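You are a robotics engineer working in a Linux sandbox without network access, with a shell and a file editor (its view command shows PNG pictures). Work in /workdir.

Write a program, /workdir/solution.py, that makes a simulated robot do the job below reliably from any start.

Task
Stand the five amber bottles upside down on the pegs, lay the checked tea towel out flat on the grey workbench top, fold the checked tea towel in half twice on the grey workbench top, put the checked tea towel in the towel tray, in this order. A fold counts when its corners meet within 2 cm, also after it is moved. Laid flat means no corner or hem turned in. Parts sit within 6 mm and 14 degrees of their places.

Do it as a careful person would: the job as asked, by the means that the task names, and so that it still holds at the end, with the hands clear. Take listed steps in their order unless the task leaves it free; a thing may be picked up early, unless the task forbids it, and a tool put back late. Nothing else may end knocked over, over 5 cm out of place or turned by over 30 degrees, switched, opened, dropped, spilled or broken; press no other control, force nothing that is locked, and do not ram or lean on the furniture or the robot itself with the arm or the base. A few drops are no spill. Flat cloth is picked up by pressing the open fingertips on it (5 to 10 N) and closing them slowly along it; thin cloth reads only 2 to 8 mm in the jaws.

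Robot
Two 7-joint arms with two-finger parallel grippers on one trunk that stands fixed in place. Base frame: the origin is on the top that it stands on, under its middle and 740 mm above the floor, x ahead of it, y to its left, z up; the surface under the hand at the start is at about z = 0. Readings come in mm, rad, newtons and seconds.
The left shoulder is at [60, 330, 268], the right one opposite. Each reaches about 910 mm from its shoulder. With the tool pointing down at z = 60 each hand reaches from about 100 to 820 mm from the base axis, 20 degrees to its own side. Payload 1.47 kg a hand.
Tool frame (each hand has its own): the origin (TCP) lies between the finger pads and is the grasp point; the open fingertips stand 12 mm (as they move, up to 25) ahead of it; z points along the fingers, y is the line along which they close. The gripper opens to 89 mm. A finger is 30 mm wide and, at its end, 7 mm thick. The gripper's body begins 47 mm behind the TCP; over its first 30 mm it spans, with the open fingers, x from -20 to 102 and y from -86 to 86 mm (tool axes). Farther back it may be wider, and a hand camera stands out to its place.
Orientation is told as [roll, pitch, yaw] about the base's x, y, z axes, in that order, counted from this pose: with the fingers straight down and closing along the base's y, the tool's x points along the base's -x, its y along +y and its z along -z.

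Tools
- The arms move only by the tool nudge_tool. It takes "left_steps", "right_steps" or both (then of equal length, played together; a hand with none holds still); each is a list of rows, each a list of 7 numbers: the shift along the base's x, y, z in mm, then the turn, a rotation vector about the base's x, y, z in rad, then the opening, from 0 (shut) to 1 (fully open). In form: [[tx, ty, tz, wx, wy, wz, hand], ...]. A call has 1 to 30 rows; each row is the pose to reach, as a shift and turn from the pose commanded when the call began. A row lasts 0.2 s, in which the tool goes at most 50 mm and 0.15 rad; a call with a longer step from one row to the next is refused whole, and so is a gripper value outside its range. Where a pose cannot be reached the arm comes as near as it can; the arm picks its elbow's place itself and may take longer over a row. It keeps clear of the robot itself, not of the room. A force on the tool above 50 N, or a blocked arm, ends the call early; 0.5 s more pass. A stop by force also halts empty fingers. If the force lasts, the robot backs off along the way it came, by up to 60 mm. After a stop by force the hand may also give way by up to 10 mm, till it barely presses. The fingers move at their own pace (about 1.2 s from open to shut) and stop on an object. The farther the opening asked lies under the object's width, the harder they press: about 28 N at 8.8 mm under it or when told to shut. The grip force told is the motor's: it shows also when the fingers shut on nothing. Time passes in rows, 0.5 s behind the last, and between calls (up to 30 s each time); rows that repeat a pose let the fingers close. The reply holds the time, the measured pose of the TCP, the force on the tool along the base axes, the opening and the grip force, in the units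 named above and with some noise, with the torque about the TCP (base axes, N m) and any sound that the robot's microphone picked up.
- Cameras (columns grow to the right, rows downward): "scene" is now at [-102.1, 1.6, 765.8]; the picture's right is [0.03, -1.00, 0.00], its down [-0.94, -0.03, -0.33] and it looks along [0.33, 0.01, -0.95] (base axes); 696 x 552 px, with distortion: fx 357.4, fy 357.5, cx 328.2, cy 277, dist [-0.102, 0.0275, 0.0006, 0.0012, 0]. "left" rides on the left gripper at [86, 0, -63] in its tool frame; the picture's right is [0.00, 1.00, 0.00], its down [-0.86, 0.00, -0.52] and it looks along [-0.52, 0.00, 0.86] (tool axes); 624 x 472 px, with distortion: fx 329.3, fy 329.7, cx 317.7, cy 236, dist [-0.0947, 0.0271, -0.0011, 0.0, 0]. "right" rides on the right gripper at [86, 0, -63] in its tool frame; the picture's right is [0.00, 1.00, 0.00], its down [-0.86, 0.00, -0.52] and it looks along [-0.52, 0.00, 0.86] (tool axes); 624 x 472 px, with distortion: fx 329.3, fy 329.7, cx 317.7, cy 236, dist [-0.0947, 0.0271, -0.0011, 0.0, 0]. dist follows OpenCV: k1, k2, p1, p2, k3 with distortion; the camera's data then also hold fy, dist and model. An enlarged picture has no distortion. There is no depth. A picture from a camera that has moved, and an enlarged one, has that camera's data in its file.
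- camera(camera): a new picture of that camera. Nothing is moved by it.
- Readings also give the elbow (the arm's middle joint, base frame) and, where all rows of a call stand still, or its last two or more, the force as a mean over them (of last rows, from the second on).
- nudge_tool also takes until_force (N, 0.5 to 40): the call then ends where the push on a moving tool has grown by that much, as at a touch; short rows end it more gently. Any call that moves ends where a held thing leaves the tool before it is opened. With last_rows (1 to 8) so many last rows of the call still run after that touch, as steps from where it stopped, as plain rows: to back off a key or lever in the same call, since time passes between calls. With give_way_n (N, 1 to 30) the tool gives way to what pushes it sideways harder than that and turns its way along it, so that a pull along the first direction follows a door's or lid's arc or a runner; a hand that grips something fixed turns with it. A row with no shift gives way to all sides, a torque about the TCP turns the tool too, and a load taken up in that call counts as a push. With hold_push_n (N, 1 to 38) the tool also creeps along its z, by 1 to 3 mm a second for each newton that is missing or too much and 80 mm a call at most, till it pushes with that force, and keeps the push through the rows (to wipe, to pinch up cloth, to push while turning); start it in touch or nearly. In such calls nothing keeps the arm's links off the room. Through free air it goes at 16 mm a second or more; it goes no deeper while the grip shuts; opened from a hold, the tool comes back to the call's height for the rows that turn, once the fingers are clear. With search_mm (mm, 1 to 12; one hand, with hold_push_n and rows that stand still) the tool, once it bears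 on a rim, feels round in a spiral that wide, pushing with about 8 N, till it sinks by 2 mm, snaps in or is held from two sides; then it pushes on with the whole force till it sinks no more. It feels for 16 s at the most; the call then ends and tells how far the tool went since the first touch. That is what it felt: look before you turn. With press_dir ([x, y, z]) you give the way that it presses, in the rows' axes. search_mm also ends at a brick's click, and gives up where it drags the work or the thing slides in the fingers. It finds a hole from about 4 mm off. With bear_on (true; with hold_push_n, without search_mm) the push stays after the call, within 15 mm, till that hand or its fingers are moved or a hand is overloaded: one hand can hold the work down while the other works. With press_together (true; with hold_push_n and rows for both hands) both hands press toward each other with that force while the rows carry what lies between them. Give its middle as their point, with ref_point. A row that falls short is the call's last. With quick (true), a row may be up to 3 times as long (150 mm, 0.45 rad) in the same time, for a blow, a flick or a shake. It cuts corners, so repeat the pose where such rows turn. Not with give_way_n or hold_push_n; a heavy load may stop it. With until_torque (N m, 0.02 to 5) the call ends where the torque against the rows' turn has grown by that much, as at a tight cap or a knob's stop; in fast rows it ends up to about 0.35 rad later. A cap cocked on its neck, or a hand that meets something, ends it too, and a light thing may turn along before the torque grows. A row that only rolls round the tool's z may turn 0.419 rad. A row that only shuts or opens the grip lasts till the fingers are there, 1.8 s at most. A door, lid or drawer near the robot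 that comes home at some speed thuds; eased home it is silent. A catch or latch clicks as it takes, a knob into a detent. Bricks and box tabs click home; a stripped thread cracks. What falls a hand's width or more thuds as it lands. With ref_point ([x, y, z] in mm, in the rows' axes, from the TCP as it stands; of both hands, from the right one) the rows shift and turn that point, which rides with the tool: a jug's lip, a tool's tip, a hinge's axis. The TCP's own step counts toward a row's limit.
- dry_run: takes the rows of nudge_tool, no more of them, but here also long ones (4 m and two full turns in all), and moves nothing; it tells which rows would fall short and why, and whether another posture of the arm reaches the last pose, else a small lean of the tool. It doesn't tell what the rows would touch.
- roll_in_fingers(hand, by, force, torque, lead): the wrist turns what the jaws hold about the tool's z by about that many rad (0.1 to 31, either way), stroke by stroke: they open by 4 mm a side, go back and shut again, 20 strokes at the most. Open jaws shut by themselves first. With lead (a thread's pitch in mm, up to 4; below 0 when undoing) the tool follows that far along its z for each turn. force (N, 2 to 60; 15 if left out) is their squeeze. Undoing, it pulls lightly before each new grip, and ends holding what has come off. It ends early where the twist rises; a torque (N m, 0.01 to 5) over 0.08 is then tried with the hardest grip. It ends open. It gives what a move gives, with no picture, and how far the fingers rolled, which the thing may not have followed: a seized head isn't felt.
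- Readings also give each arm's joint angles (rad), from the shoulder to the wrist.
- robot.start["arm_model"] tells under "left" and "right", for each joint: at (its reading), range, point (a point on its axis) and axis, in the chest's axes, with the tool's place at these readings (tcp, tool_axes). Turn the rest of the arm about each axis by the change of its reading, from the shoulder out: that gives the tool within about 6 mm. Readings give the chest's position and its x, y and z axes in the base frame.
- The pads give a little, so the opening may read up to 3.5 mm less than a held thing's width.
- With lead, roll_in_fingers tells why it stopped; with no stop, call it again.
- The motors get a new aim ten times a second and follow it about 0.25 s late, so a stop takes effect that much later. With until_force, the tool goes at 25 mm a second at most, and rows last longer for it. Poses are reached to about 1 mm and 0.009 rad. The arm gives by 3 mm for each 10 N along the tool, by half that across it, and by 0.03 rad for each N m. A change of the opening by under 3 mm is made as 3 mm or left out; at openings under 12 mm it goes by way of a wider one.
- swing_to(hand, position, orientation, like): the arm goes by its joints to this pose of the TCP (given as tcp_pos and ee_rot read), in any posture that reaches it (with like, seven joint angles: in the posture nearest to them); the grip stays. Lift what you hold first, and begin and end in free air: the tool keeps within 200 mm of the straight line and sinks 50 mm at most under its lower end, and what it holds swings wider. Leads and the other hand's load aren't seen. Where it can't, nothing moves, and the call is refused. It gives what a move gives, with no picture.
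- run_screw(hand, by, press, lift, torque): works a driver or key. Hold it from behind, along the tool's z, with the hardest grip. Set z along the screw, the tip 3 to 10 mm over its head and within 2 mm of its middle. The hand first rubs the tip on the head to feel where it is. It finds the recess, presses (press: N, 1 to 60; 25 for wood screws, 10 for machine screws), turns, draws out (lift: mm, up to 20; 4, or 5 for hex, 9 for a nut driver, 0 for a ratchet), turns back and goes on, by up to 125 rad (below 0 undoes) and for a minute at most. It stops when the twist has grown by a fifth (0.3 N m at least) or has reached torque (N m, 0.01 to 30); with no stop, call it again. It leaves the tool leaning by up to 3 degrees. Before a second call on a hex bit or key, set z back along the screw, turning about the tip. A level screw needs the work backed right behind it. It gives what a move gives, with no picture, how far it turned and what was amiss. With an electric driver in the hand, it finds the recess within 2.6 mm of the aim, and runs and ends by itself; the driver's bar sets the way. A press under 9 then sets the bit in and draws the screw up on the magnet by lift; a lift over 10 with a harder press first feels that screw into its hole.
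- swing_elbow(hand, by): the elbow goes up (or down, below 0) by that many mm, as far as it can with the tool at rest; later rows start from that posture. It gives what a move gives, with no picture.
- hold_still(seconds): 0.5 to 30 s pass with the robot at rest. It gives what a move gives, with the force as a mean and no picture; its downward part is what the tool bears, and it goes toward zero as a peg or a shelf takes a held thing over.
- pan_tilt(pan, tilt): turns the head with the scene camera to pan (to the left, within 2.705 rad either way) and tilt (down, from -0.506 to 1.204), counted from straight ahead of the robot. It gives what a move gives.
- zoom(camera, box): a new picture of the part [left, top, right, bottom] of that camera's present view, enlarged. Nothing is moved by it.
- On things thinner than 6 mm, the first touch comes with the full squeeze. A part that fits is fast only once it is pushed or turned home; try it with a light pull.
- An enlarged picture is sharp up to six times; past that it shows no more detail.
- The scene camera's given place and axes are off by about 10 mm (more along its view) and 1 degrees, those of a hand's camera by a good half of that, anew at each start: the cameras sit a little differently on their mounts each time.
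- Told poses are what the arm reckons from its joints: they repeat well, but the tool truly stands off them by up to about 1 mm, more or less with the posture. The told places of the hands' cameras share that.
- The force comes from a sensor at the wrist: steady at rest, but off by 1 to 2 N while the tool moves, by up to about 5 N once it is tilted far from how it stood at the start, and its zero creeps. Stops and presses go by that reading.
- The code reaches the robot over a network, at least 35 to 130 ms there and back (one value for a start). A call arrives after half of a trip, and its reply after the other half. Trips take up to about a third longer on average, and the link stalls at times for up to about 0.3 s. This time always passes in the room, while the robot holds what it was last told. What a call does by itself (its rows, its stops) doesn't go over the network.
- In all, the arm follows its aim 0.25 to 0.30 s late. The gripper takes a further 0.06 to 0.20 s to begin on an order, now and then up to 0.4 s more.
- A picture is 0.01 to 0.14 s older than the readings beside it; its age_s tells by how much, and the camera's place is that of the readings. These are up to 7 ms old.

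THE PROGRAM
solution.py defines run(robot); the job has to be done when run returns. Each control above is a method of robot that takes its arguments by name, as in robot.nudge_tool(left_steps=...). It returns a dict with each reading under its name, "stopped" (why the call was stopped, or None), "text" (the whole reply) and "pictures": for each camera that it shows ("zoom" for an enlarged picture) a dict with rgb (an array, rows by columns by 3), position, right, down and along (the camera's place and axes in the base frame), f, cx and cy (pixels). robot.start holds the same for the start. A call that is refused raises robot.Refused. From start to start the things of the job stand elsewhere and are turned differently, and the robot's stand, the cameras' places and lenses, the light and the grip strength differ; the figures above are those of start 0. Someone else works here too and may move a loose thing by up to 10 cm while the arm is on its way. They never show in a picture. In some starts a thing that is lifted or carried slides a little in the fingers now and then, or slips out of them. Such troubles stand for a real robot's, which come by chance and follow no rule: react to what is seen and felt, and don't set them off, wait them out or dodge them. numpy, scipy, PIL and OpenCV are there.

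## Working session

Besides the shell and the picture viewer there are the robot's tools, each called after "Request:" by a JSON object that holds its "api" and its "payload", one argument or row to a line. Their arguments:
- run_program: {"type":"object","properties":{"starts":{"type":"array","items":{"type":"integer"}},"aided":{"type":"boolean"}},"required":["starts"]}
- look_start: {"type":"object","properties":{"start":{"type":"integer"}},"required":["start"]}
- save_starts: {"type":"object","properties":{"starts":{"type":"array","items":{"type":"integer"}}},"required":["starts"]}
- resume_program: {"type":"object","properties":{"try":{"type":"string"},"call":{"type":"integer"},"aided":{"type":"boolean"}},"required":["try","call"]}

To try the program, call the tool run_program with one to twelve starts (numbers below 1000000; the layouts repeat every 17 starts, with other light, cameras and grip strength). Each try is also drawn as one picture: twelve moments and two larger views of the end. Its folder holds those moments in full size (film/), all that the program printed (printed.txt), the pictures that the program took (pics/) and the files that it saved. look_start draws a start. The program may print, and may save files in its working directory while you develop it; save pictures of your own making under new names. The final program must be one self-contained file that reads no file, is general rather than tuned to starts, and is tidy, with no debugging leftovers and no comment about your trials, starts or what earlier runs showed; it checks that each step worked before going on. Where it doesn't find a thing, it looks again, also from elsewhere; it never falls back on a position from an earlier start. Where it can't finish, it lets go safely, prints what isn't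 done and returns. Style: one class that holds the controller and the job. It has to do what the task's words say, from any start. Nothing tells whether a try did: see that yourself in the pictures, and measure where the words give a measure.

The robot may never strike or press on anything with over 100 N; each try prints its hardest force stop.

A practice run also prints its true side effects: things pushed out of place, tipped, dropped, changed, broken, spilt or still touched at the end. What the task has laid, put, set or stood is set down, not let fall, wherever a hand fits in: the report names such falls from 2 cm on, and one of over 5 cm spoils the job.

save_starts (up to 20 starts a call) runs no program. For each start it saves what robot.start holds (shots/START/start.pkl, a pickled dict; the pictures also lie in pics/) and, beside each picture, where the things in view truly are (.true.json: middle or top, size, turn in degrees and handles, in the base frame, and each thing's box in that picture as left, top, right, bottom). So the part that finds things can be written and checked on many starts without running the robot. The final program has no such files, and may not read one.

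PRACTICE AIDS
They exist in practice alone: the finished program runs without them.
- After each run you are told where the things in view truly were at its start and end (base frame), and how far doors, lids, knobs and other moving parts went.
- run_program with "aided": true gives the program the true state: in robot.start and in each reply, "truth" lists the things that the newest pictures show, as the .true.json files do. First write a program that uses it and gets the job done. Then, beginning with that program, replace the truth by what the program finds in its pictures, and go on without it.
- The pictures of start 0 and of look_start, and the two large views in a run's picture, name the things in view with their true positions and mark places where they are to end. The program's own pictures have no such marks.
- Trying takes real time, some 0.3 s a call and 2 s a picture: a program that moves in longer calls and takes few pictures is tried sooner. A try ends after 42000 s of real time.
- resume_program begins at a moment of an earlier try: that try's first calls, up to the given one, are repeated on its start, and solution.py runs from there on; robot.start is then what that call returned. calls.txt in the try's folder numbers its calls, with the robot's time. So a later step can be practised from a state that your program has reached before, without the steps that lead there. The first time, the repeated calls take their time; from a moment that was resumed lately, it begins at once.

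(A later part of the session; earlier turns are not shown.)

View /tmp/m.png

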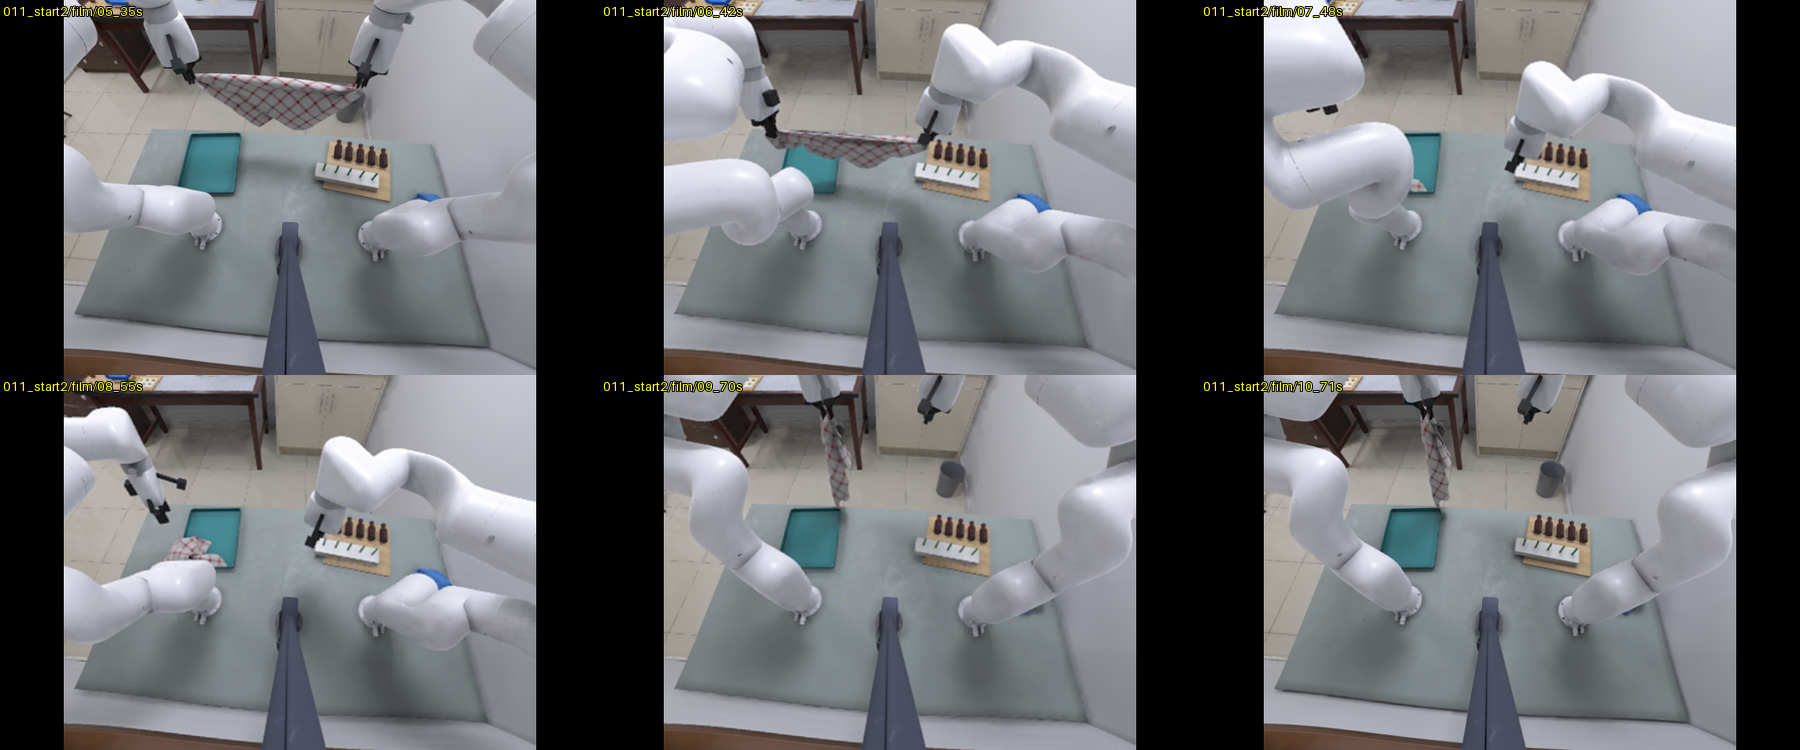

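```bash
cd /workdir; wc -l dev/*.py; cat dev/base.py
```

```text
  119 dev/base.py
   76 dev/cl.py
   15 dev/e1.py
   13 dev/e2.py
   16 dev/e3.py
   12 dev/e4.py
   12 dev/e5.py
   42 dev/e6.py
   27 dev/e7.py
   41 dev/e8.py
   30 dev/fit.py
   78 dev/kin.py
    5 dev/lay.py
    3 dev/mock.py
   10 dev/mont.py
   10 dev/tag.py
  509 total
import time, pickle
import numpy as np, cv2
from scipy.spatial.transform import Rotation as Rot
DOWN = np.diag([-1.0, 1.0, -1.0])
BASE = {'left': np.array([60., 330.]), 'right': np.array([60., -330.])}
def ori(yaw=0.0, pitch=0.0, roll=0.0):
    return Rot.from_euler('xyz', [roll, pitch, yaw]).as_matrix() @ DOWN
def azim(h, p):
    d = np.asarray(p[:2]) - BASE[h]; return np.arctan2(d[1], d[0])
def split(R):
    """R = tilt * ori(yaw)"""
    z = R[:, 2]; ax = np.cross([0, 0, -1.], z); n = np.linalg.norm(ax)
    tilt = ax / n * np.arctan2(n, -z[2]) if n > 1e-9 else np.zeros(3)
    M = Rot.from_rotvec(-tilt).as_matrix() @ R @ DOWN
    return tilt, np.arctan2(M[1, 0], M[0, 0])
def join(tilt, yaw): return Rot.from_rotvec(tilt).as_matrix() @ ori(yaw)
def lean(yaw, direction, angle):
    """fingers lean so that they point toward `direction` (xy) by angle"""
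    d = np.array([direction[0], direction[1], 0.]); d /= np.linalg.norm(d)
    return join(np.cross([0, 0, -1.], d) * angle, yaw)
def lead(w): return np.interp(w, [0, 20, 40, 55, 70, 80, 89], [25, 25.3, 24.5, 22.5, 19.3, 16, 12])
class B:
    def __init__(s, robot):
        s.r = robot; s.last = robot.start; s.n = 0; s.truth = robot.start.get('truth', [])
        s.g = {h: (lambda w: 0.0 if w < 14 else min(1.0, w / 88.8))(s.last[h + '_gripper_width']) for h in ('left', 'right')}
        s.log = []
    def pose(s, h):
        return np.array(s.last[h + '_tcp_pos'], float), Rot.from_euler('xyz', s.last[h + '_ee_rot']).as_matrix() @ DOWN
    def note(s, rep):
        if 'left_tcp_pos' in rep: s.last = rep
        if rep.get('pictures') and 'truth' in rep: s.truth = rep['truth']
        return rep
    def rows(s, kw={}, **rows):
        t = time.time()
        rep = s.note(s.r.nudge_tool(**{h + '_steps': [[float(v) for v in r] for r in y] for h, y in rows.items()}, **kw))
        for h, y in rows.items(): s.g[h] = y[-1][6]
        s.n += 1
        s.log.append('#%d %d rows t=%.1f real %.0f %s %s' % (s.n, len(y), rep['time'], time.time() - t, (rep['stopped'] or '')[:160], {h[0]: (rep[h + '_tcp_pos'], rep[h + '_ee_rot'], rep[h + '_ft_force'], rep[h + '_gripper_width'], rep[h + '_elbow'], rep[h + '_joint angles']) for h in rows}))
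        return rep
    def path(s, step=45, turn=0.14, tail=0, kw={}, **ways):
        """ways: hand=[(p,R,g), ...] equal counts"""
        cur = {}; seq = {h: [] for h in ways}
        for h in ways:
            p, R = s.pose(h); t, y = split(R); j7 = s.last[h + '_joint angles'][6]
            ref = np.pi + (j7 if h == 'left' else -j7 - 0.2)
            rel = ref + (y - azim(h, p) - ref + np.pi) % (2 * np.pi) - np.pi
            cur[h] = (p, t, rel + azim(h, p), s.g[h])
        for k in range(len(next(iter(ways.values())))):
            n = 1; nxt = {}
            for h in ways:
                p, R, g = ways[h][k]; p0, t0, y0, g0 = cur[h]
                p = p0 if p is None else np.array(p, float)
                if R is None: t, y = t0, y0
                else:
                    t, y = split(R); y = (y - azim(h, p)) % (2 * np.pi) + azim(h, p)
                nxt[h] = (p, t, y, g0 if g is None else g)
                n = max(n, int(np.ceil(np.linalg.norm(p - p0) / step)), int(np.ceil(np.hypot(np.linalg.norm(t - t0), y - y0) / turn)))
            for h in ways:
                for i in range(1, n + 1):
                    p, t, y = [a + (b - a) * i / n for a, b in zip(cur[h][:3], nxt[h][:3])]
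                    seq[h].append((p, join(t, y), nxt[h][3]))
            cur = nxt
        for h in ways: seq[h] += [seq[h][-1]] * tail
        N = len(seq[h]); org = {h: s.pose(h) for h in ways}
        for k in range(0, N, 30):
            rep = s.rows(kw, **{h: [[*(p - org[h][0]), *Rot.from_matrix(R @ org[h][1].T).as_rotvec(), g] for p, R, g in seq[h][k:k + 30]] for h in ways})
            if rep['stopped']: break
            org = {h: seq[h][min(k + 29, N - 1)][:2] for h in ways}
        return rep
    def move(s, step=45, turn=0.14, tail=0, kw={}, **goals):
        return s.path(step, turn, tail, kw, **{h: [g] for h, g in goals.items()})
    def cam(s, c):
        s.n += 1; return s.note(s.r.camera(camera=c))['pictures'][c]
    def zoom(s, c, box):
        s.n += 1; return s.note(s.r.zoom(camera=c, box=box))['pictures']['zoom']
    def wait(s, t): s.n += 1; s.note(s.r.hold_still(seconds=t))
    def thing(s, name, key='centre'):
        for t in s.truth:
            if name in t['name'] and key in t: return t
    def corners(s):
        return np.array(s.thing('checked')['own_corners'])
    def say(s, *a):
        t = ' '.join(str(x) for x in a); s.log.append(t)
    def tw(s, tag=''):
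        t = s.thing('checked')
        s.say('#%d t=%.0f' % (s.n, s.last['time']), tag, None if t is None else (np.array(t['own_corners']).astype(int).tolist(), t.get('lies_open'), t.get('top_z'), {k: v for k, v in t.items() if k not in ('own_corners', 'lies_open', 'top_z', 'corners', 'name', 'centre', 'box')} or ''), 'w', s.last['left_gripper_width'], s.last['right_gripper_width'])
    def pinch(s, f=7, n=4, **hands):
        """hands: h=(xy, yaw, w)"""
        s.path(tail=1, **{h: [([*xy, 110], ori(yaw), w / 88.8), ([*xy, lead(w) + 8], None, None)] for h, (xy, yaw, w) in hands.items()})
        s.rows(kw=dict(hold_push_n=f), **{h: [[0, 0, 0, 0, 0, 0, w / 88.8]] * 4 + [[0, 0, 0, 0, 0, 0, w / 88.8 * (1 - (i + 1) / n)] for i in range(n)] for h, (xy, yaw, w) in hands.items()})
    def shot(s, tag='', wide=False):
        if wide: s.cam('scene')
        else:
            c = s.r.start['pictures']['scene']; uv = []
            for p in ([40, -130, 0], [40, 330, 0], [560, -130, 0], [560, 330, 0]):
                d = np.array(p) - c['position']; uv.append([c['cx'] + c['f'] * d @ c['right'] / (d @ c['along']), c['cy'] + c['f'] * d @ c['down'] / (d @ c['along'])])
            uv = np.array(uv); s.zoom('scene', [int(v) for v in (*uv.min(0), *uv.max(0))])
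        s.tw(tag)
    def start_no(s):
        racks = [(277,-320),(242,-357),(308,-229),(264,-240),(242,-185),(228,-278),(248,-208),(299,-253),(240,-384),(281,-339),(226,-207),(240,-349),(369,-359),(227,-244),(292,-387),(237,-182),(256,-252)]
        return int(np.argmin(np.linalg.norm(np.array(racks) - s.thing('rack')['centre'][:2], axis=1)))
def run(robot):
    b = B(robot)
    try: job(b)
    finally: open('log.txt', 'w').write('\n'.join(b.log) + '\n')
def unit(v): v = np.array(v, float); return v / np.linalg.norm(v)
def ang(v): return np.arctan2(v[1], v[0])
def vec(a): return np.array([np.cos(a), np.sin(a)])
def pick_yaw(h, p, closing, prefer=np.pi):
    """yaw with closing axis along `closing`, nearest to relative yaw `prefer`"""
    c = [ang(closing) + k * np.pi / 2 for k in (1, -1)]
    return min(c, key=lambda y: abs((y - azim(h, p)) % (2 * np.pi) - prefer))
def stretch(b, most, relax=5):
    d = unit(b.pose('left')[0] - b.pose('right')[0]); s0 = np.linalg.norm(b.pose('left')[0] - b.pose('right')[0])
    n = int(np.ceil((most - s0) / 2 / 6))
    b.rows(kw=dict(until_force=3), left=[[*(d * 6 * (i + 1)), 0, 0, 0, 0] for i in range(n)], right=[[*(-d * 6 * (i + 1)), 0, 0, 0, 0] for i in range(n)])
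    s = np.linalg.norm(b.pose('left')[0] - b.pose('right')[0]); b.say('span', round(s), b.last['left_ft_force'], b.last['right_ft_force'])
    return s - relax
def yaw_of(b, h): return split(b.pose(h)[1])[1]
```

```bash
cd /workdir; cat dev/cl.py; cat dev/e8.py
```

```text
def unit(v): v = np.array(v, float); return v / np.linalg.norm(v)
def ang(v): return np.arctan2(v[1], v[0])
def vec(a): return np.array([np.cos(a), np.sin(a)])
SG = {'left': 1, 'right': -1}; HH = ('left', 'right'); PI = np.pi
YC = [15, -65, 74, 60, 92, 55, 60, 63, -47, 55, 28, -31, 55, 70, -37, 125, 52]
def other(h): return 'left' if h == 'right' else 'right'
def at(h, p, yaw, g=0, extra=0):
    d = np.array(p[:2], float) - BASE[h]; r = np.linalg.norm(d); az = ang(d)
    rel = (yaw - az) % (2 * PI); yaw = az + np.clip(rel, .55, 2 * PI - .55)
    near = np.interp(r + np.interp(p[2], [80, 180], [40, 0]), [110, 150, 200, 250, 300], [.85, .72, .5, .25, 0]) + extra
    far = max(0, r - np.interp(p[2], [30, 200, 300, 400, 480, 560], [680, 650, 610, 530, 460, 350])) / 260
    v = np.array([-near, 0]) + far * d / r; n = np.linalg.norm(v)
    return np.array(p, float), (lean(yaw, v, n) if n > 1e-6 else ori(yaw)), g
def stretch(b, most, relax=5):
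    d = unit(b.pose('left')[0] - b.pose('right')[0]); s0 = np.linalg.norm(b.pose('left')[0] - b.pose('right')[0])
    n = max(1, min(30, int(np.ceil((most - s0) / 2 / 6))))
    b.rows(kw=dict(until_force=3), left=[[*(d * 6 * (i + 1)), 0, 0, 0, 0] for i in range(n)], right=[[*(-d * 6 * (i + 1)), 0, 0, 0, 0] for i in range(n)])
    s = np.linalg.norm(b.pose('left')[0] - b.pose('right')[0]); b.say('span', round(s))
    return s - relax
def pinch(b, f=7, high=130, **hands):
    """h=(xy, yaw, w, shift)"""
    b.path(tail=1, **{h: [at(h, [*xy, high], y, w / 88.8), ([*xy, lead(w) + 4], ori(y), None)] for h, (xy, y, w, sh) in hands.items()})
    n = 3
    b.rows(kw=dict(hold_push_n=f), **{h: [[0, 0, 0, 0, 0, 0, w / 88.8]] * 3 + [[*(np.array(sh) * (i + 1) / n), 0, 0, 0, 0, w / 88.8 * (1 - (i + 1) / n)] for i in range(n)] for h, (xy, R, w, sh) in hands.items()})
def tip_pinch(b, h, c, th, w=54, out=2):
    p = c[:2] + vec(th) * (w / 2 - out); y = th + SG[h] * PI / 2
    b.move(**{h: at(h, [*p, 220], y, w / 88.8)})
    pinch(b, **{h: (p, y, w, [0, 0])})
def up(b, h, dz, g=None): return (b.pose(h)[0] + [0, 0, dz], None, g)
def yaw_of(b, h): return split(b.pose(h)[1])[1]
def both(b, pts, ym, s, yaw, step=30, tail=0, g=0):
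    """pts: (x, z[, extra lean]); yaw of the left hand, mirrored for the right"""
    return b.path(step=step, tail=tail, **{h: [at(h, [q[0], ym + SG[h] * s / 2, q[1]], SG[h] * yaw, g, *q[2:]) for q in pts] for h in HH})
def swing(b, h, p, yaw):
    p, R, g = at(h, p, yaw); az = azim(h, p); rel = (yaw - az) % (2 * PI)
    b.n += 1; r = b.note(b.r.swing_to(hand=h, position=p.tolist(), orientation=Rot.from_matrix(R @ DOWN).as_euler('xyz').tolist(), like=[float(v) for v in (-SG[h] * az, -.3, 0, 2.2, 0, 1.3, SG[h] * (rel - PI))]))
    b.log.append('#%d swing t=%.1f %s %s %s' % (b.n, r['time'], r[h + '_tcp_pos'], r[h + '_joint angles'], r[h + '_elbow']))
def to_short_side(b, yc):
    c = b.corners(); dy = c[0][1] + 32
    swing(b, 'left', [440, 330, 300], .8); swing(b, 'right', [330, -100 + dy, 280], -.47)
    pinch(b, right=([296, -5 + dy], -.47, 70, [0, 0]))
    b.path(right=[([296, 20 + dy, 200], None, 0)])
    for k in range(3):
        b.path(right=[at('right', [270, yc + 70, 560], -.9)], tail=5)
        b.path(step=35, right=[at('right', [320, yc + 30, 505], -.9), at('right', [560, yc - 130, 290], -.9)])
        b.shot('tip'); c = b.corners()
        if np.linalg.norm(b.pose('right')[0][:2] - c[2][:2]) < 290 and k < 2: continue
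        tip_pinch(b, 'left', c[2], ang(b.pose('right')[0][:2] - c[2][:2]))
        if b.last['left_gripper_width'] > 1: break
        b.path(left=[up(b, 'left', 150, 1), at('left', [440, 400, 300], .8, 1)])
    b.path(step=40, left=[up(b, 'left', 100), at('left', [420, yc + 200, 400], .4)], right=[up(b, 'right', 50), at('right', [420, yc - 200, 400], -.4)])
    s = stretch(b, 560, 12)
    b.shot('diag', True); c = b.corners()
    j = 1 if c[1][0] < c[3][0] else 3
    mid = (b.pose('left')[0][1] + b.pose('right')[0][1]) / 2; m = yc + 10 - (c[j][1] - mid)
    drop = 400 - min(c[1][2], c[3][2])
    both(b, [(235, drop + 25), (285, drop - 5), (480, 75)], m, s, .4, 35)
    keep = 'right' if j == 3 else 'left'; free = other(keep)
    b.shot('laid keep ' + keep)
    b.path(**{free: [up(b, free, 0, .6)] * 4 + [up(b, free, 190, .6)]})
    b.shot('freed'); c = b.corners()
    tip_pinch(b, free, c[j], ang(b.pose(keep)[0][:2] - c[j][:2]) + SG[free] * PI / 4)
    b.path(step=35, **{h: [up(b, h, 140), at(h, [540, yc + SG[h] * 108, 440], SG[h] * .45)] for h in HH})
    s = stretch(b, 300, 8)
    b.shot('short', True)
    return s
def let_go(b, mode, outw, w=56):
    g = w / 88.8
    if mode == 'press':
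        b.rows(kw=dict(hold_push_n=3), **{h: [[0, 0, 0, 0, 0, 0, 0]] * 2 + [[*(outw[h] * 24 * (i + 1) / 3), 0, 0, 0, 0, g * (i + 1) / 3] for i in range(3)] + [[*(outw[h] * 24), 0, 0, 0, 0, g]] * 2 for h in outw})
        b.path(**{h: [up(b, h, 70, g)] for h in outw})
    else:
        k = {'air': 0, 'sweep': 40}[mode]
        b.rows(**{h: [[0, 0, 0, 0, 0, 0, g]] + [[*(outw[h] * k * (i + 1) / 3), 0, 0, 0, 0, g] for i in range(3)] + [[*(outw[h] * k), z, 0, 0, 0, g] for z in (20, 60)] for h in outw})
def park(b, yc):
    b.path(**{h: [at(h, [380, yc + SG[h] * 140, 240], yaw_of(b, h), None), at(h, [470, yc + SG[h] * 270, 300], SG[h] * 1.6, None)] for h in HH})
def job(b):
    k = b.start_no(); yc = YC[k]
    i = [13, 9, 5, 3, 2, 7, 12, 0, 15, 16, 10, 4].index(k)
    mode, ztip, yaw = [('air', 14, .45), ('air', 30, .45), ('sweep', 12, .45), ('air', 20, .0)][i % 4]
    V = 1 + i % 6; b.say('release', mode, ztip, 'V', V)
    s = to_short_side(b, yc)
    if s > 285: return
    both(b, [(570, 330), (400, 160, .2), (300, 110, .3), (200, 80, .2), (148, 22 + ztip, .1)], yc, s, yaw)
    for h in HH: b.cam(h)
    b.tw('held')
    let_go(b, mode, {h: -vec(-SG[h] * PI / 3) for h in HH})
    park(b, yc); b.shot('flat'); c = b.corners()
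    far = sorted(np.argsort(-c[:, 0])[:2], key=lambda j: -c[j][1]); near = sorted(np.argsort(c[:, 0])[:2], key=lambda j: -c[j][1])
    if np.linalg.norm(c[far[0]] - c[far[1]]) < 240 or c[far][:, 0].min() < 440: return
    ey = unit(c[far[0]][:2] - c[far[1]][:2]); ex = np.array([ey[1], -ey[0]]); a0 = ang(ex); W = np.linalg.norm(c[far[0]] - c[far[1]])
    w = 52; P = {}; TH = {}
    for h, j in zip(HH, far):
        if V == 3: th = a0 - SG[h] * PI / 2; p = c[j][:2] - ex * 12 + vec(th) * (w / 2 - 2); a, bb = 12, 50; yaw = PI
        elif V == 4: th = a0 - SG[h] * PI; p = c[j][:2] - SG[h] * ey * 12 + vec(th) * (w / 2 - 2); a, bb = 50, 12; yaw = PI / 2
        else: th = a0 - SG[h] * PI * .75; p = c[j][:2] + vec(th) * (w / 2 - 2); a, bb = 35, 35; yaw = PI * .75
        P[h] = (p, a0 + SG[h] * yaw, w, ey * (vec(th) @ ey) * w / 2); TH[h] = th
    pinch(b, high=200, **P)
    for h in HH: b.cam(h)
    b.tw('far pinched'); s = W - 2 * bb + 4
    if V <= 4:
        both(b, [(540, 55), (620, 60)], yc, s, yaw, 25)
        b.shot('dragged'); c = b.corners(); xn = c[near][:, 0].mean(); ym = c[near][:, 1].mean()
        both(b, [(xn + 290, 140)], ym, s, yaw, 25)
        both(b, [(xn + 150, 140), (xn + a + 15, 70), (xn + a, 25 + (6 if V == 4 else 20))], ym, s, PI * 1.25 if V == 2 else yaw, 25)
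        for h in HH: b.cam(h)
        b.tw('over')
        let_go(b, 'sweep' if V == 4 else 'air', {h: np.array([-1., 0]) for h in HH})
    else:
        both(b, [(500, 250), (520, 430)], yc, s, yaw, 30, 3)
        both(b, [(490, 410), (280, 215)], yc, s, yaw, 25)
        b.shot('half'); c = b.corners(); xn = c[near][:, 0].mean(); ym = c[near][:, 1].mean()
        both(b, [(xn - a - 30, 70), (xn - a, 25 + (20 if V == 5 else 6))], ym, s, yaw, 25)
        for h in HH: b.cam(h)
        b.tw('over')
        let_go(b, 'air' if V == 5 else 'press', {h: -vec(TH[h]) for h in HH})
    park(b, yc); b.shot('fold1')
```

View /workdir/start0/pics/000_scene.png

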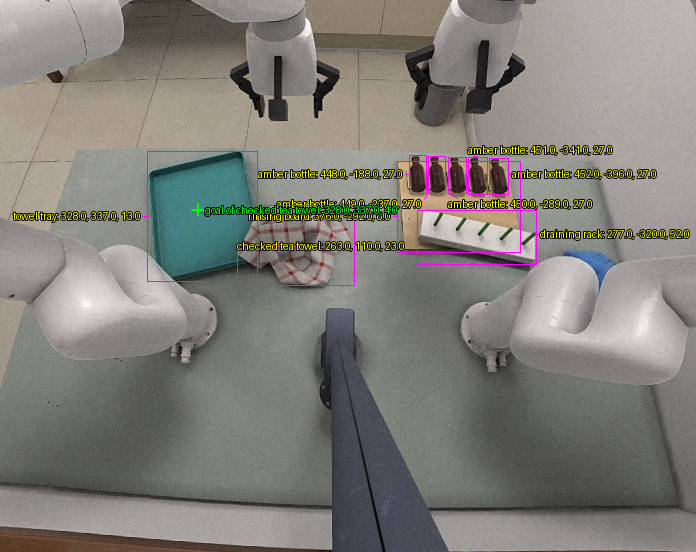

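```bash
cd /workdir; cat dev/kin.py; cat /tmp/mk.py; cat dev/lay.py dev/tag.py dev/mont.py; ls runs; python3 -c "
import json
for t in json.load(open('shots/0/pics/000_scene.true.json')) if isinstance(json.load(open('shots/0/pics/000_scene.true.json')),list) else json.load(open('shots/0/pics/000_scene.true.json')).items(): print(str(t)[:1500])"
```

```text
import numpy as np, pickle
from scipy.spatial.transform import Rotation as Rot
class Arm:
    def __init__(s, m, chest):
        s.at = np.array(m['at']); s.lim = np.array(m['range']); s.pt = np.array(m['point']) + chest; s.ax = np.array(m['axis'])
        s.ax /= np.linalg.norm(s.ax, axis=1)[:, None]
        s.tcp = np.array(m['tcp']) + chest; s.R = Rot.from_matrix(np.array(m['tool_axes']).T).as_matrix()
    def fk(s, q):
        R = np.eye(3); t = np.zeros(3); P = []; A = []
        for p, a, d in zip(s.pt, s.ax, q - s.at):
            P.append(R @ p + t); A.append(R @ a)
            K = np.array([[0, -a[2], a[1]], [a[2], 0, -a[0]], [-a[1], a[0], 0]]); M = np.eye(3) + np.sin(d) * K + (1 - np.cos(d)) * K @ K
            t = R @ (p - M @ p) + t; R = R @ M
        return R @ s.tcp + t, R @ s.R, np.array(P), np.array(A)
    def ik(s, q, p, R, W=np.ones(7)):
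        q = np.array(q, float)
        for i in range(60):
            t, M, P, A = s.fk(q)
            e = np.r_[(p - t) / 300, Rot.from_matrix(R @ M.T).as_rotvec()]
            if np.abs(e).max() < 1e-3: break
            J = np.vstack([np.cross(A, t - P).T / 300, A.T]) * W
            free = np.ones(7)
            for _ in range(2):
                Jf = J * free
                d = W * free * (Jf.T @ np.linalg.solve(Jf @ Jf.T + 1e-3 * np.eye(6), e))
                hit = ((q + d < s.lim[:, 0] + .02) & (d < 0)) | ((q + d > s.lim[:, 1] - .02) & (d > 0))
                if not hit.any(): break
                free[hit] = 0
            q = np.clip(q + d * min(1, 0.1 / np.abs(d).max()), s.lim[:, 0], s.lim[:, 1])
        return q, np.linalg.norm(e[:3]) * 300, np.linalg.norm(e[3:])
def seg_dist(a, b, c, d):
    t = np.linspace(0, 1, 9)[:, None]
    return np.linalg.norm((a + (b - a) * t)[:, None] - (c + (d - c) * t)[None], axis=2).min()
def caps(arm, q):
    t, R, P, A = arm.fk(q); z = R[:, 2]; x = R[:, 0]; y = R[:, 1]
    return [('fing', t + 15 * z, t - 40 * z, 30), ('link', t - 55 * z - 45 * y, t - 55 * z + 45 * y, 25), ('body', t - 85 * z, t - 240 * z, 52), ('cam', t + 86 * x - 63 * z, t + 40 * x - 130 * z, 22), ('wrist', t - 247 * z, P[5], 60), ('fore', P[5], P[3], 60), ('upper', P[3], P[1], 60), ('base', P[1] * [1, 1, 0], P[1], 60)]
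class Mock:
    """kinematics only"""
    class Refused(Exception): pass
    def __init__(s, k, verbose=True):
        s.start = pickle.load(open(f'/workdir/shots/{k}/start.pkl', 'rb')); s.v = verbose
        import json; s.truth = json.load(open(f'/workdir/shots/{k}/pics/000_scene.true.json'))['things']; s.start['truth'] = s.truth
        s.arm = {h: Arm(s.start['arm_model'][h], np.array(s.start['chest position'])) for h in ('left', 'right')}
        s.q = {h: np.array(s.start[h + '_joint angles']) for h in s.arm}; s.w = {h: 88.8 for h in s.arm}; s.t = 0; s.n = 0
    def rep(s, **k):
        r = dict(stopped=None, text='', time=s.t, pictures={}, truth=s.truth)
        for h in s.arm:
            t, R, P, A = s.arm[h].fk(s.q[h])
            r.update({h + '_tcp_pos': t.round(1).tolist(), h + '_ee_rot': Rot.from_matrix(R @ np.diag([-1., 1, -1])).as_euler('xyz').round(3).tolist(), h + '_ft_force': [0, 0, 0], h + '_gripper_width': s.w[h], h + '_elbow': P[3].round().tolist(), h + '_joint angles': s.q[h].round(3).tolist()})
        r.update(k); return r
    def nudge_tool(s, left_steps=None, right_steps=None, **kw):
        s.n += 1; rows = {h: r for h, r in (('left', left_steps), ('right', right_steps)) if r}; org = {h: s.arm[h].fk(s.q[h])[:2] for h in rows}
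        notes = {}; gap = (1e9,); eb = 1e9
        for i in range(len(next(iter(rows.values())))):
            for h in rows:
                r = np.array(rows[h][i]); pr = np.array(rows[h][i - 1]) if i else np.zeros(7)
                if np.linalg.norm(r[:3] - pr[:3]) > (150 if kw.get('quick') else 50) or (Rot.from_rotvec(r[3:6]) * Rot.from_rotvec(pr[3:6]).inv()).magnitude() > 0.15: notes['STEP'] = i
                q0 = s.q[h]; s.q[h], ep, er = s.arm[h].ik(s.q[h], org[h][0] + r[:3], Rot.from_rotvec(r[3:6]).as_matrix() @ org[h][1]); s.w[h] = max(3, r[6] * 88.8)
                if ep > 2 or er > .02: notes.setdefault('SHORT ' + h, (i, round(ep), round(er, 2)))
                if np.abs(s.q[h] - q0).max() > 0.45: notes.setdefault('FAST ' + h, i)
                if (np.minimum(s.q[h] - s.arm[h].lim[:, 0], s.arm[h].lim[:, 1] - s.q[h]) < 0.05).any(): notes.setdefault('LIMIT ' + h, (i, int(np.argmin(np.minimum(s.q[h] - s.arm[h].lim[:, 0], s.arm[h].lim[:, 1] - s.q[h]))) + 1))
                eb = min(eb, s.arm[h].fk(s.q[h])[2][3][0])
            gap = min(gap, min((round(seg_dist(a[1], a[2], b[1], b[2]) - a[3] - b[3]), a[0], b[0]) for a in caps(s.arm['left'], s.q['left']) for b in caps(s.arm['right'], s.q['right'])))
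            s.t += 0.2
        s.t += 0.6; r = s.rep()
        if gap[0] < 25: notes['GAP'] = gap
        if eb < -100: notes['ELBOW'] = round(eb)
        if s.v or notes: print(s.n, notes, *[h[0] + str(np.round(r[h + '_tcp_pos']).astype(int).tolist()) + (str(np.round(r[h + '_joint angles'], 2).tolist()) if s.v else '') for h in rows])
        return r
    def camera(s, camera): s.n += 1; return s.rep(pictures={camera: s.start['pictures'][camera]})
    def zoom(s, camera, box): s.n += 1; return s.rep(pictures={'zoom': s.start['pictures'][camera]})
    def hold_still(s, seconds): s.n += 1; return s.rep()
    def pan_tilt(s, **k): s.n += 1; return s.rep()
    def swing_to(s, hand, position, orientation, like):
        s.n += 1; R = Rot.from_euler('xyz', orientation).as_matrix() @ np.diag([-1., 1, -1])
        s.q[hand], ep, er = s.arm[hand].ik(like, np.array(position), R); s.t += 3
        if s.v or ep > 2: print(s.n, 'swing', hand, round(ep), np.round(like, 2), s.q[hand].round(2))
        return s.rep()
import sys, os; sys.path.insert(0, '/workdir/dev'); from kin import *
from lay import things
g = {}; exec(open('/workdir/solution.py').read(), g); os.chdir('/tmp')
B=g['B']; tag=['']
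def tw(s,t=''): tag[0]=t
B.tw=tw; g['stretch']=lambda b,m,r: 480 if m>400 else 230
for k in map(int,sys.argv[2:]):
    yc=g['YC'][k]; j=k%2
    def corners(s):
        t=tag[0]
        if t=='': return np.array([[270,-32,1],[0,0,0],[0,0,0],[0,0,0.]])
        if t=='tip': return np.array([[0,0,0],[0,0,0],[325,yc+130,0],[0,0,0.]])
        if t=='diag': return np.array([[0,0,0],[420+20*j-10,yc+80,150],[0,0,0],[420,yc-70,170.]])
        if t=='freed': return np.array([[0,0,0],[290,yc+10,0],[0,0,0],[290,yc+10,0.]])
        if t=='flat': return np.array([[110,yc+145,0],[520,yc+145,0],[520,yc-145,0],[110,yc-145,0.]])
        if t=='dragged': return np.array([[220,yc+145,0],[520,yc+145,0],[520,yc-145,0],[220,yc-145,0.]])
        if t=='half': return np.array([[480,yc+145,0],[520,yc+145,0],[520,yc-145,0],[480,yc-145,0.]])
    B.corners=corners; tag[0]=''
    m=Mock(k, sys.argv[1]=='v'); m.truth=m.start['truth']=things(k); print('--',k); g['run'](m)
import json, glob, numpy as np
def things(k):
    T=[]
    for f in sorted(glob.glob(f'/workdir/shots/{k%17}/pics/*.true.json')): T+=json.load(open(f))['things']
    return T
"""tag.py run tag out cols width starts... : montage of the picture taken at a logged tag"""
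import sys, re, glob, subprocess, json, numpy as np, cv2
from PIL import Image
run, tag, out, cols, w = sys.argv[1:6]; fs = []
for k in sys.argv[6:]:
    d = f'/workdir/runs/{run}_start{k}'; L = [l for l in open(d + '/log.txt') if re.match(r'#\d+ t=', l)]
    shots = [l for l in L if not re.search(r' (held|over|far pinched) ', l)]; P = sorted(p for p in glob.glob(d + '/pics/*.png') if re.search('zoom|scene', p) and '000_' not in p)
    m = [p for l, p in zip(shots, P) if f' {tag} ' in l]
    if m: fs.append(m[-1])
subprocess.run(['python3', '/workdir/dev/mont.py', out, cols, w, *fs])
import sys
from PIL import Image, ImageDraw
out, cols, w = sys.argv[1], int(sys.argv[2]), int(sys.argv[3]); fs = sys.argv[4:]
ims = [Image.open(f).convert('RGB') for f in fs]
ims = [i.resize((w, int(i.height * w / i.width)), Image.LANCZOS) for i in ims]
h = max(i.height for i in ims); rows = (len(ims) + cols - 1) // cols
M = Image.new('RGB', (w * cols, h * rows))
for k, (i, f) in enumerate(zip(ims, fs)):
    ImageDraw.Draw(i).text((3, 3), '/'.join(f.split('/')[-3:]).replace('pics/', '').replace('runs/', '').replace('.png', ''), fill='yellow', font_size=13, stroke_width=1, stroke_fill='black'); M.paste(i, ((k % cols) * w, (k // cols) * h))
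M.save(out)
002_start0
003_start2
004_start13
004_start2
005_start13
005_start3
005_start5
005_start9
006_start13
007_start12
007_start13
007_start15
007_start2
007_start3
007_start5
007_start7
007_start9
008_start13
008_start2
008_start3
008_start5
008_start7
008_start9
009_start13
009_start2
009_start3
009_start5
009_start7
009_start9
010_start0
010_start10
010_start12
010_start13
010_start15
010_start16
010_start2
010_start3
010_start4
010_start5
010_start7
010_start9
011_start0
011_start10
011_start12
011_start13
011_start15
011_start16
011_start2
011_start3
011_start4
011_start5
011_start7
011_start9
('time_s', 0.0)
('things', [{'name': 'draining rack', 'centre': [277.0, -320.0, 52.0], 'size': [270.0, 70.0, 85.0], 'yaw': -101.0, 'tilt': 0, 'foot_top_z': [9.0, 94.0], 'box': [417, 210, 536, 264]}, {'name': 'amber bottle', 'centre': [452.0, -396.0, 27.0], 'size': [36.0, 36.0, 92.0], 'yaw': 91.0, 'tilt': 90, 'foot_top_z': [8.0, 46.0], 'box': [489, 158, 508, 194]}, {'name': 'amber bottle', 'centre': [451.0, -341.0, 27.0], 'size': [36.0, 36.0, 92.0], 'yaw': 91.0, 'tilt': 90, 'foot_top_z': [8.0, 46.0], 'box': [468, 157, 487, 194]}, {'name': 'amber bottle', 'centre': [450.0, -289.0, 27.0], 'size': [36.0, 36.0, 92.0], 'yaw': 91.0, 'tilt': 90, 'foot_top_z': [8.0, 46.0], 'box': [448, 157, 466, 193]}, {'name': 'amber bottle', 'centre': [449.0, -237.0, 27.0], 'size': [36.0, 36.0, 92.0], 'yaw': 91.0, 'tilt': 90, 'foot_top_z': [8.0, 46.0], 'box': [428, 156, 445, 193]}, {'name': 'amber bottle', 'centre': [448.0, -188.0, 27.0], 'size': [36.0, 36.0, 92.0], 'yaw': 91.0, 'tilt': 90, 'foot_top_z': [8.0, 46.0], 'box': [409, 155, 426, 193]}, {'name': 'checked tea towel', 'centre': [263.0, 110.0, 23.0], 'corners': [[354.0, 159.0, 11.0], [220.0, 238.0, 9.0], [157.0, 29.0, 10.0], [270.0, -31.0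, 1.0]], 'top_z': 80.0, 'own_corners': [[270.0, -31.0, 1.0], [325.0, 90.0, 2.0], [213.0, 196.0, 16.0], [191.0, 89.0, 1.0]], 'lies_open': 0.26, 'box': [237, 205, 354, 285]}, {'name': 'grey workbench top', 'top': [123.0, 28.0, 0.0], 'size': [1420.0, 810.0], 'yaw': 90.0}, {'name': 'towel tray', 'top': [328.0, 337.0, 4.0], 'size
```

```bash
cd /workdir; python3 dev/tag.py 011 flat /tmp/a.png 4 400 13 9 5 3 12 0 15 16; python3 dev/tag.py 011 dragged /tmp/b.png 4 400 13 9 5 3 12 0 15 16; python3 dev/tag.py 011 fold1 /tmp/c.png 4 400 13 9 5 3 7 12 10 4; for k in 13 9 5 3 12 0; do grep -E ' (flat|dragged) ' runs/011_start$k/log.txt | cut -c1-150; done
```

```text
#32 t=82 flat ([[112, -79, 1], [519, -105, 7], [544, 202, -3], [117, 203, 1]], 0.96, 25.0, '') w 56.4 56.0
#38 t=89 dragged ([[134, -104, 1], [554, -55, 25], [547, 216, -27], [132, 200, 1]], 0.97, 45.0, '') w 0.0 2.9
#30 t=76 flat ([[105, -93, 2], [534, -100, 1], [544, 208, 8], [104, 206, 1]], 0.98, 18.0, '') w 56.3 55.6
#36 t=84 dragged ([[202, -108, 1], [617, -71, 28], [617, 179, 35], [201, 196, 1]], 0.96, 50.0, '') w 2.1 2.4
#30 t=73 flat ([[111, -79, 1], [525, -99, 2], [542, 209, 8], [117, 202, 1]], 0.98, 18.0, '') w 55.5 55.5
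#36 t=82 dragged ([[183, -102, 1], [628, -64, 16], [631, 168, 27], [203, 185, 1]], 0.93, 43.0, '') w 11.5 3.2
#30 t=74 flat ([[74, -96, 1], [515, -117, 5], [540, 189, 7], [114, 189, 1]], 0.98, 15.0, '') w 56.1 56.1
#36 t=87 dragged ([[219, -99, 1], [630, -96, 18], [619, 218, 45], [240, 183, 1]], 0.91, 61.0, '') w 2.9 2.4
#30 t=71 flat ([[97, -80, 1], [531, -93, 2], [541, 217, 0], [113, 201, 1]], 0.99, 15.0, '') w 56.3 56.0
#36 t=78 dragged ([[203, -105, 1], [626, -62, 59], [617, 179, 29], [212, 178, 1]], 0.96, 59.0, '') w 2.4 2.4
#30 t=73 flat ([[106, -136, 2], [540, -147, 9], [550, 161, -11], [109, 165, 1]], 0.99, 17.0, '') w 56.0 56.0
#36 t=81 dragged ([[214, -139, 1], [619, -110, 41], [621, 148, 18], [211, 165, 1]], 0.94, 48.0, '') w 2.4 3.5
```

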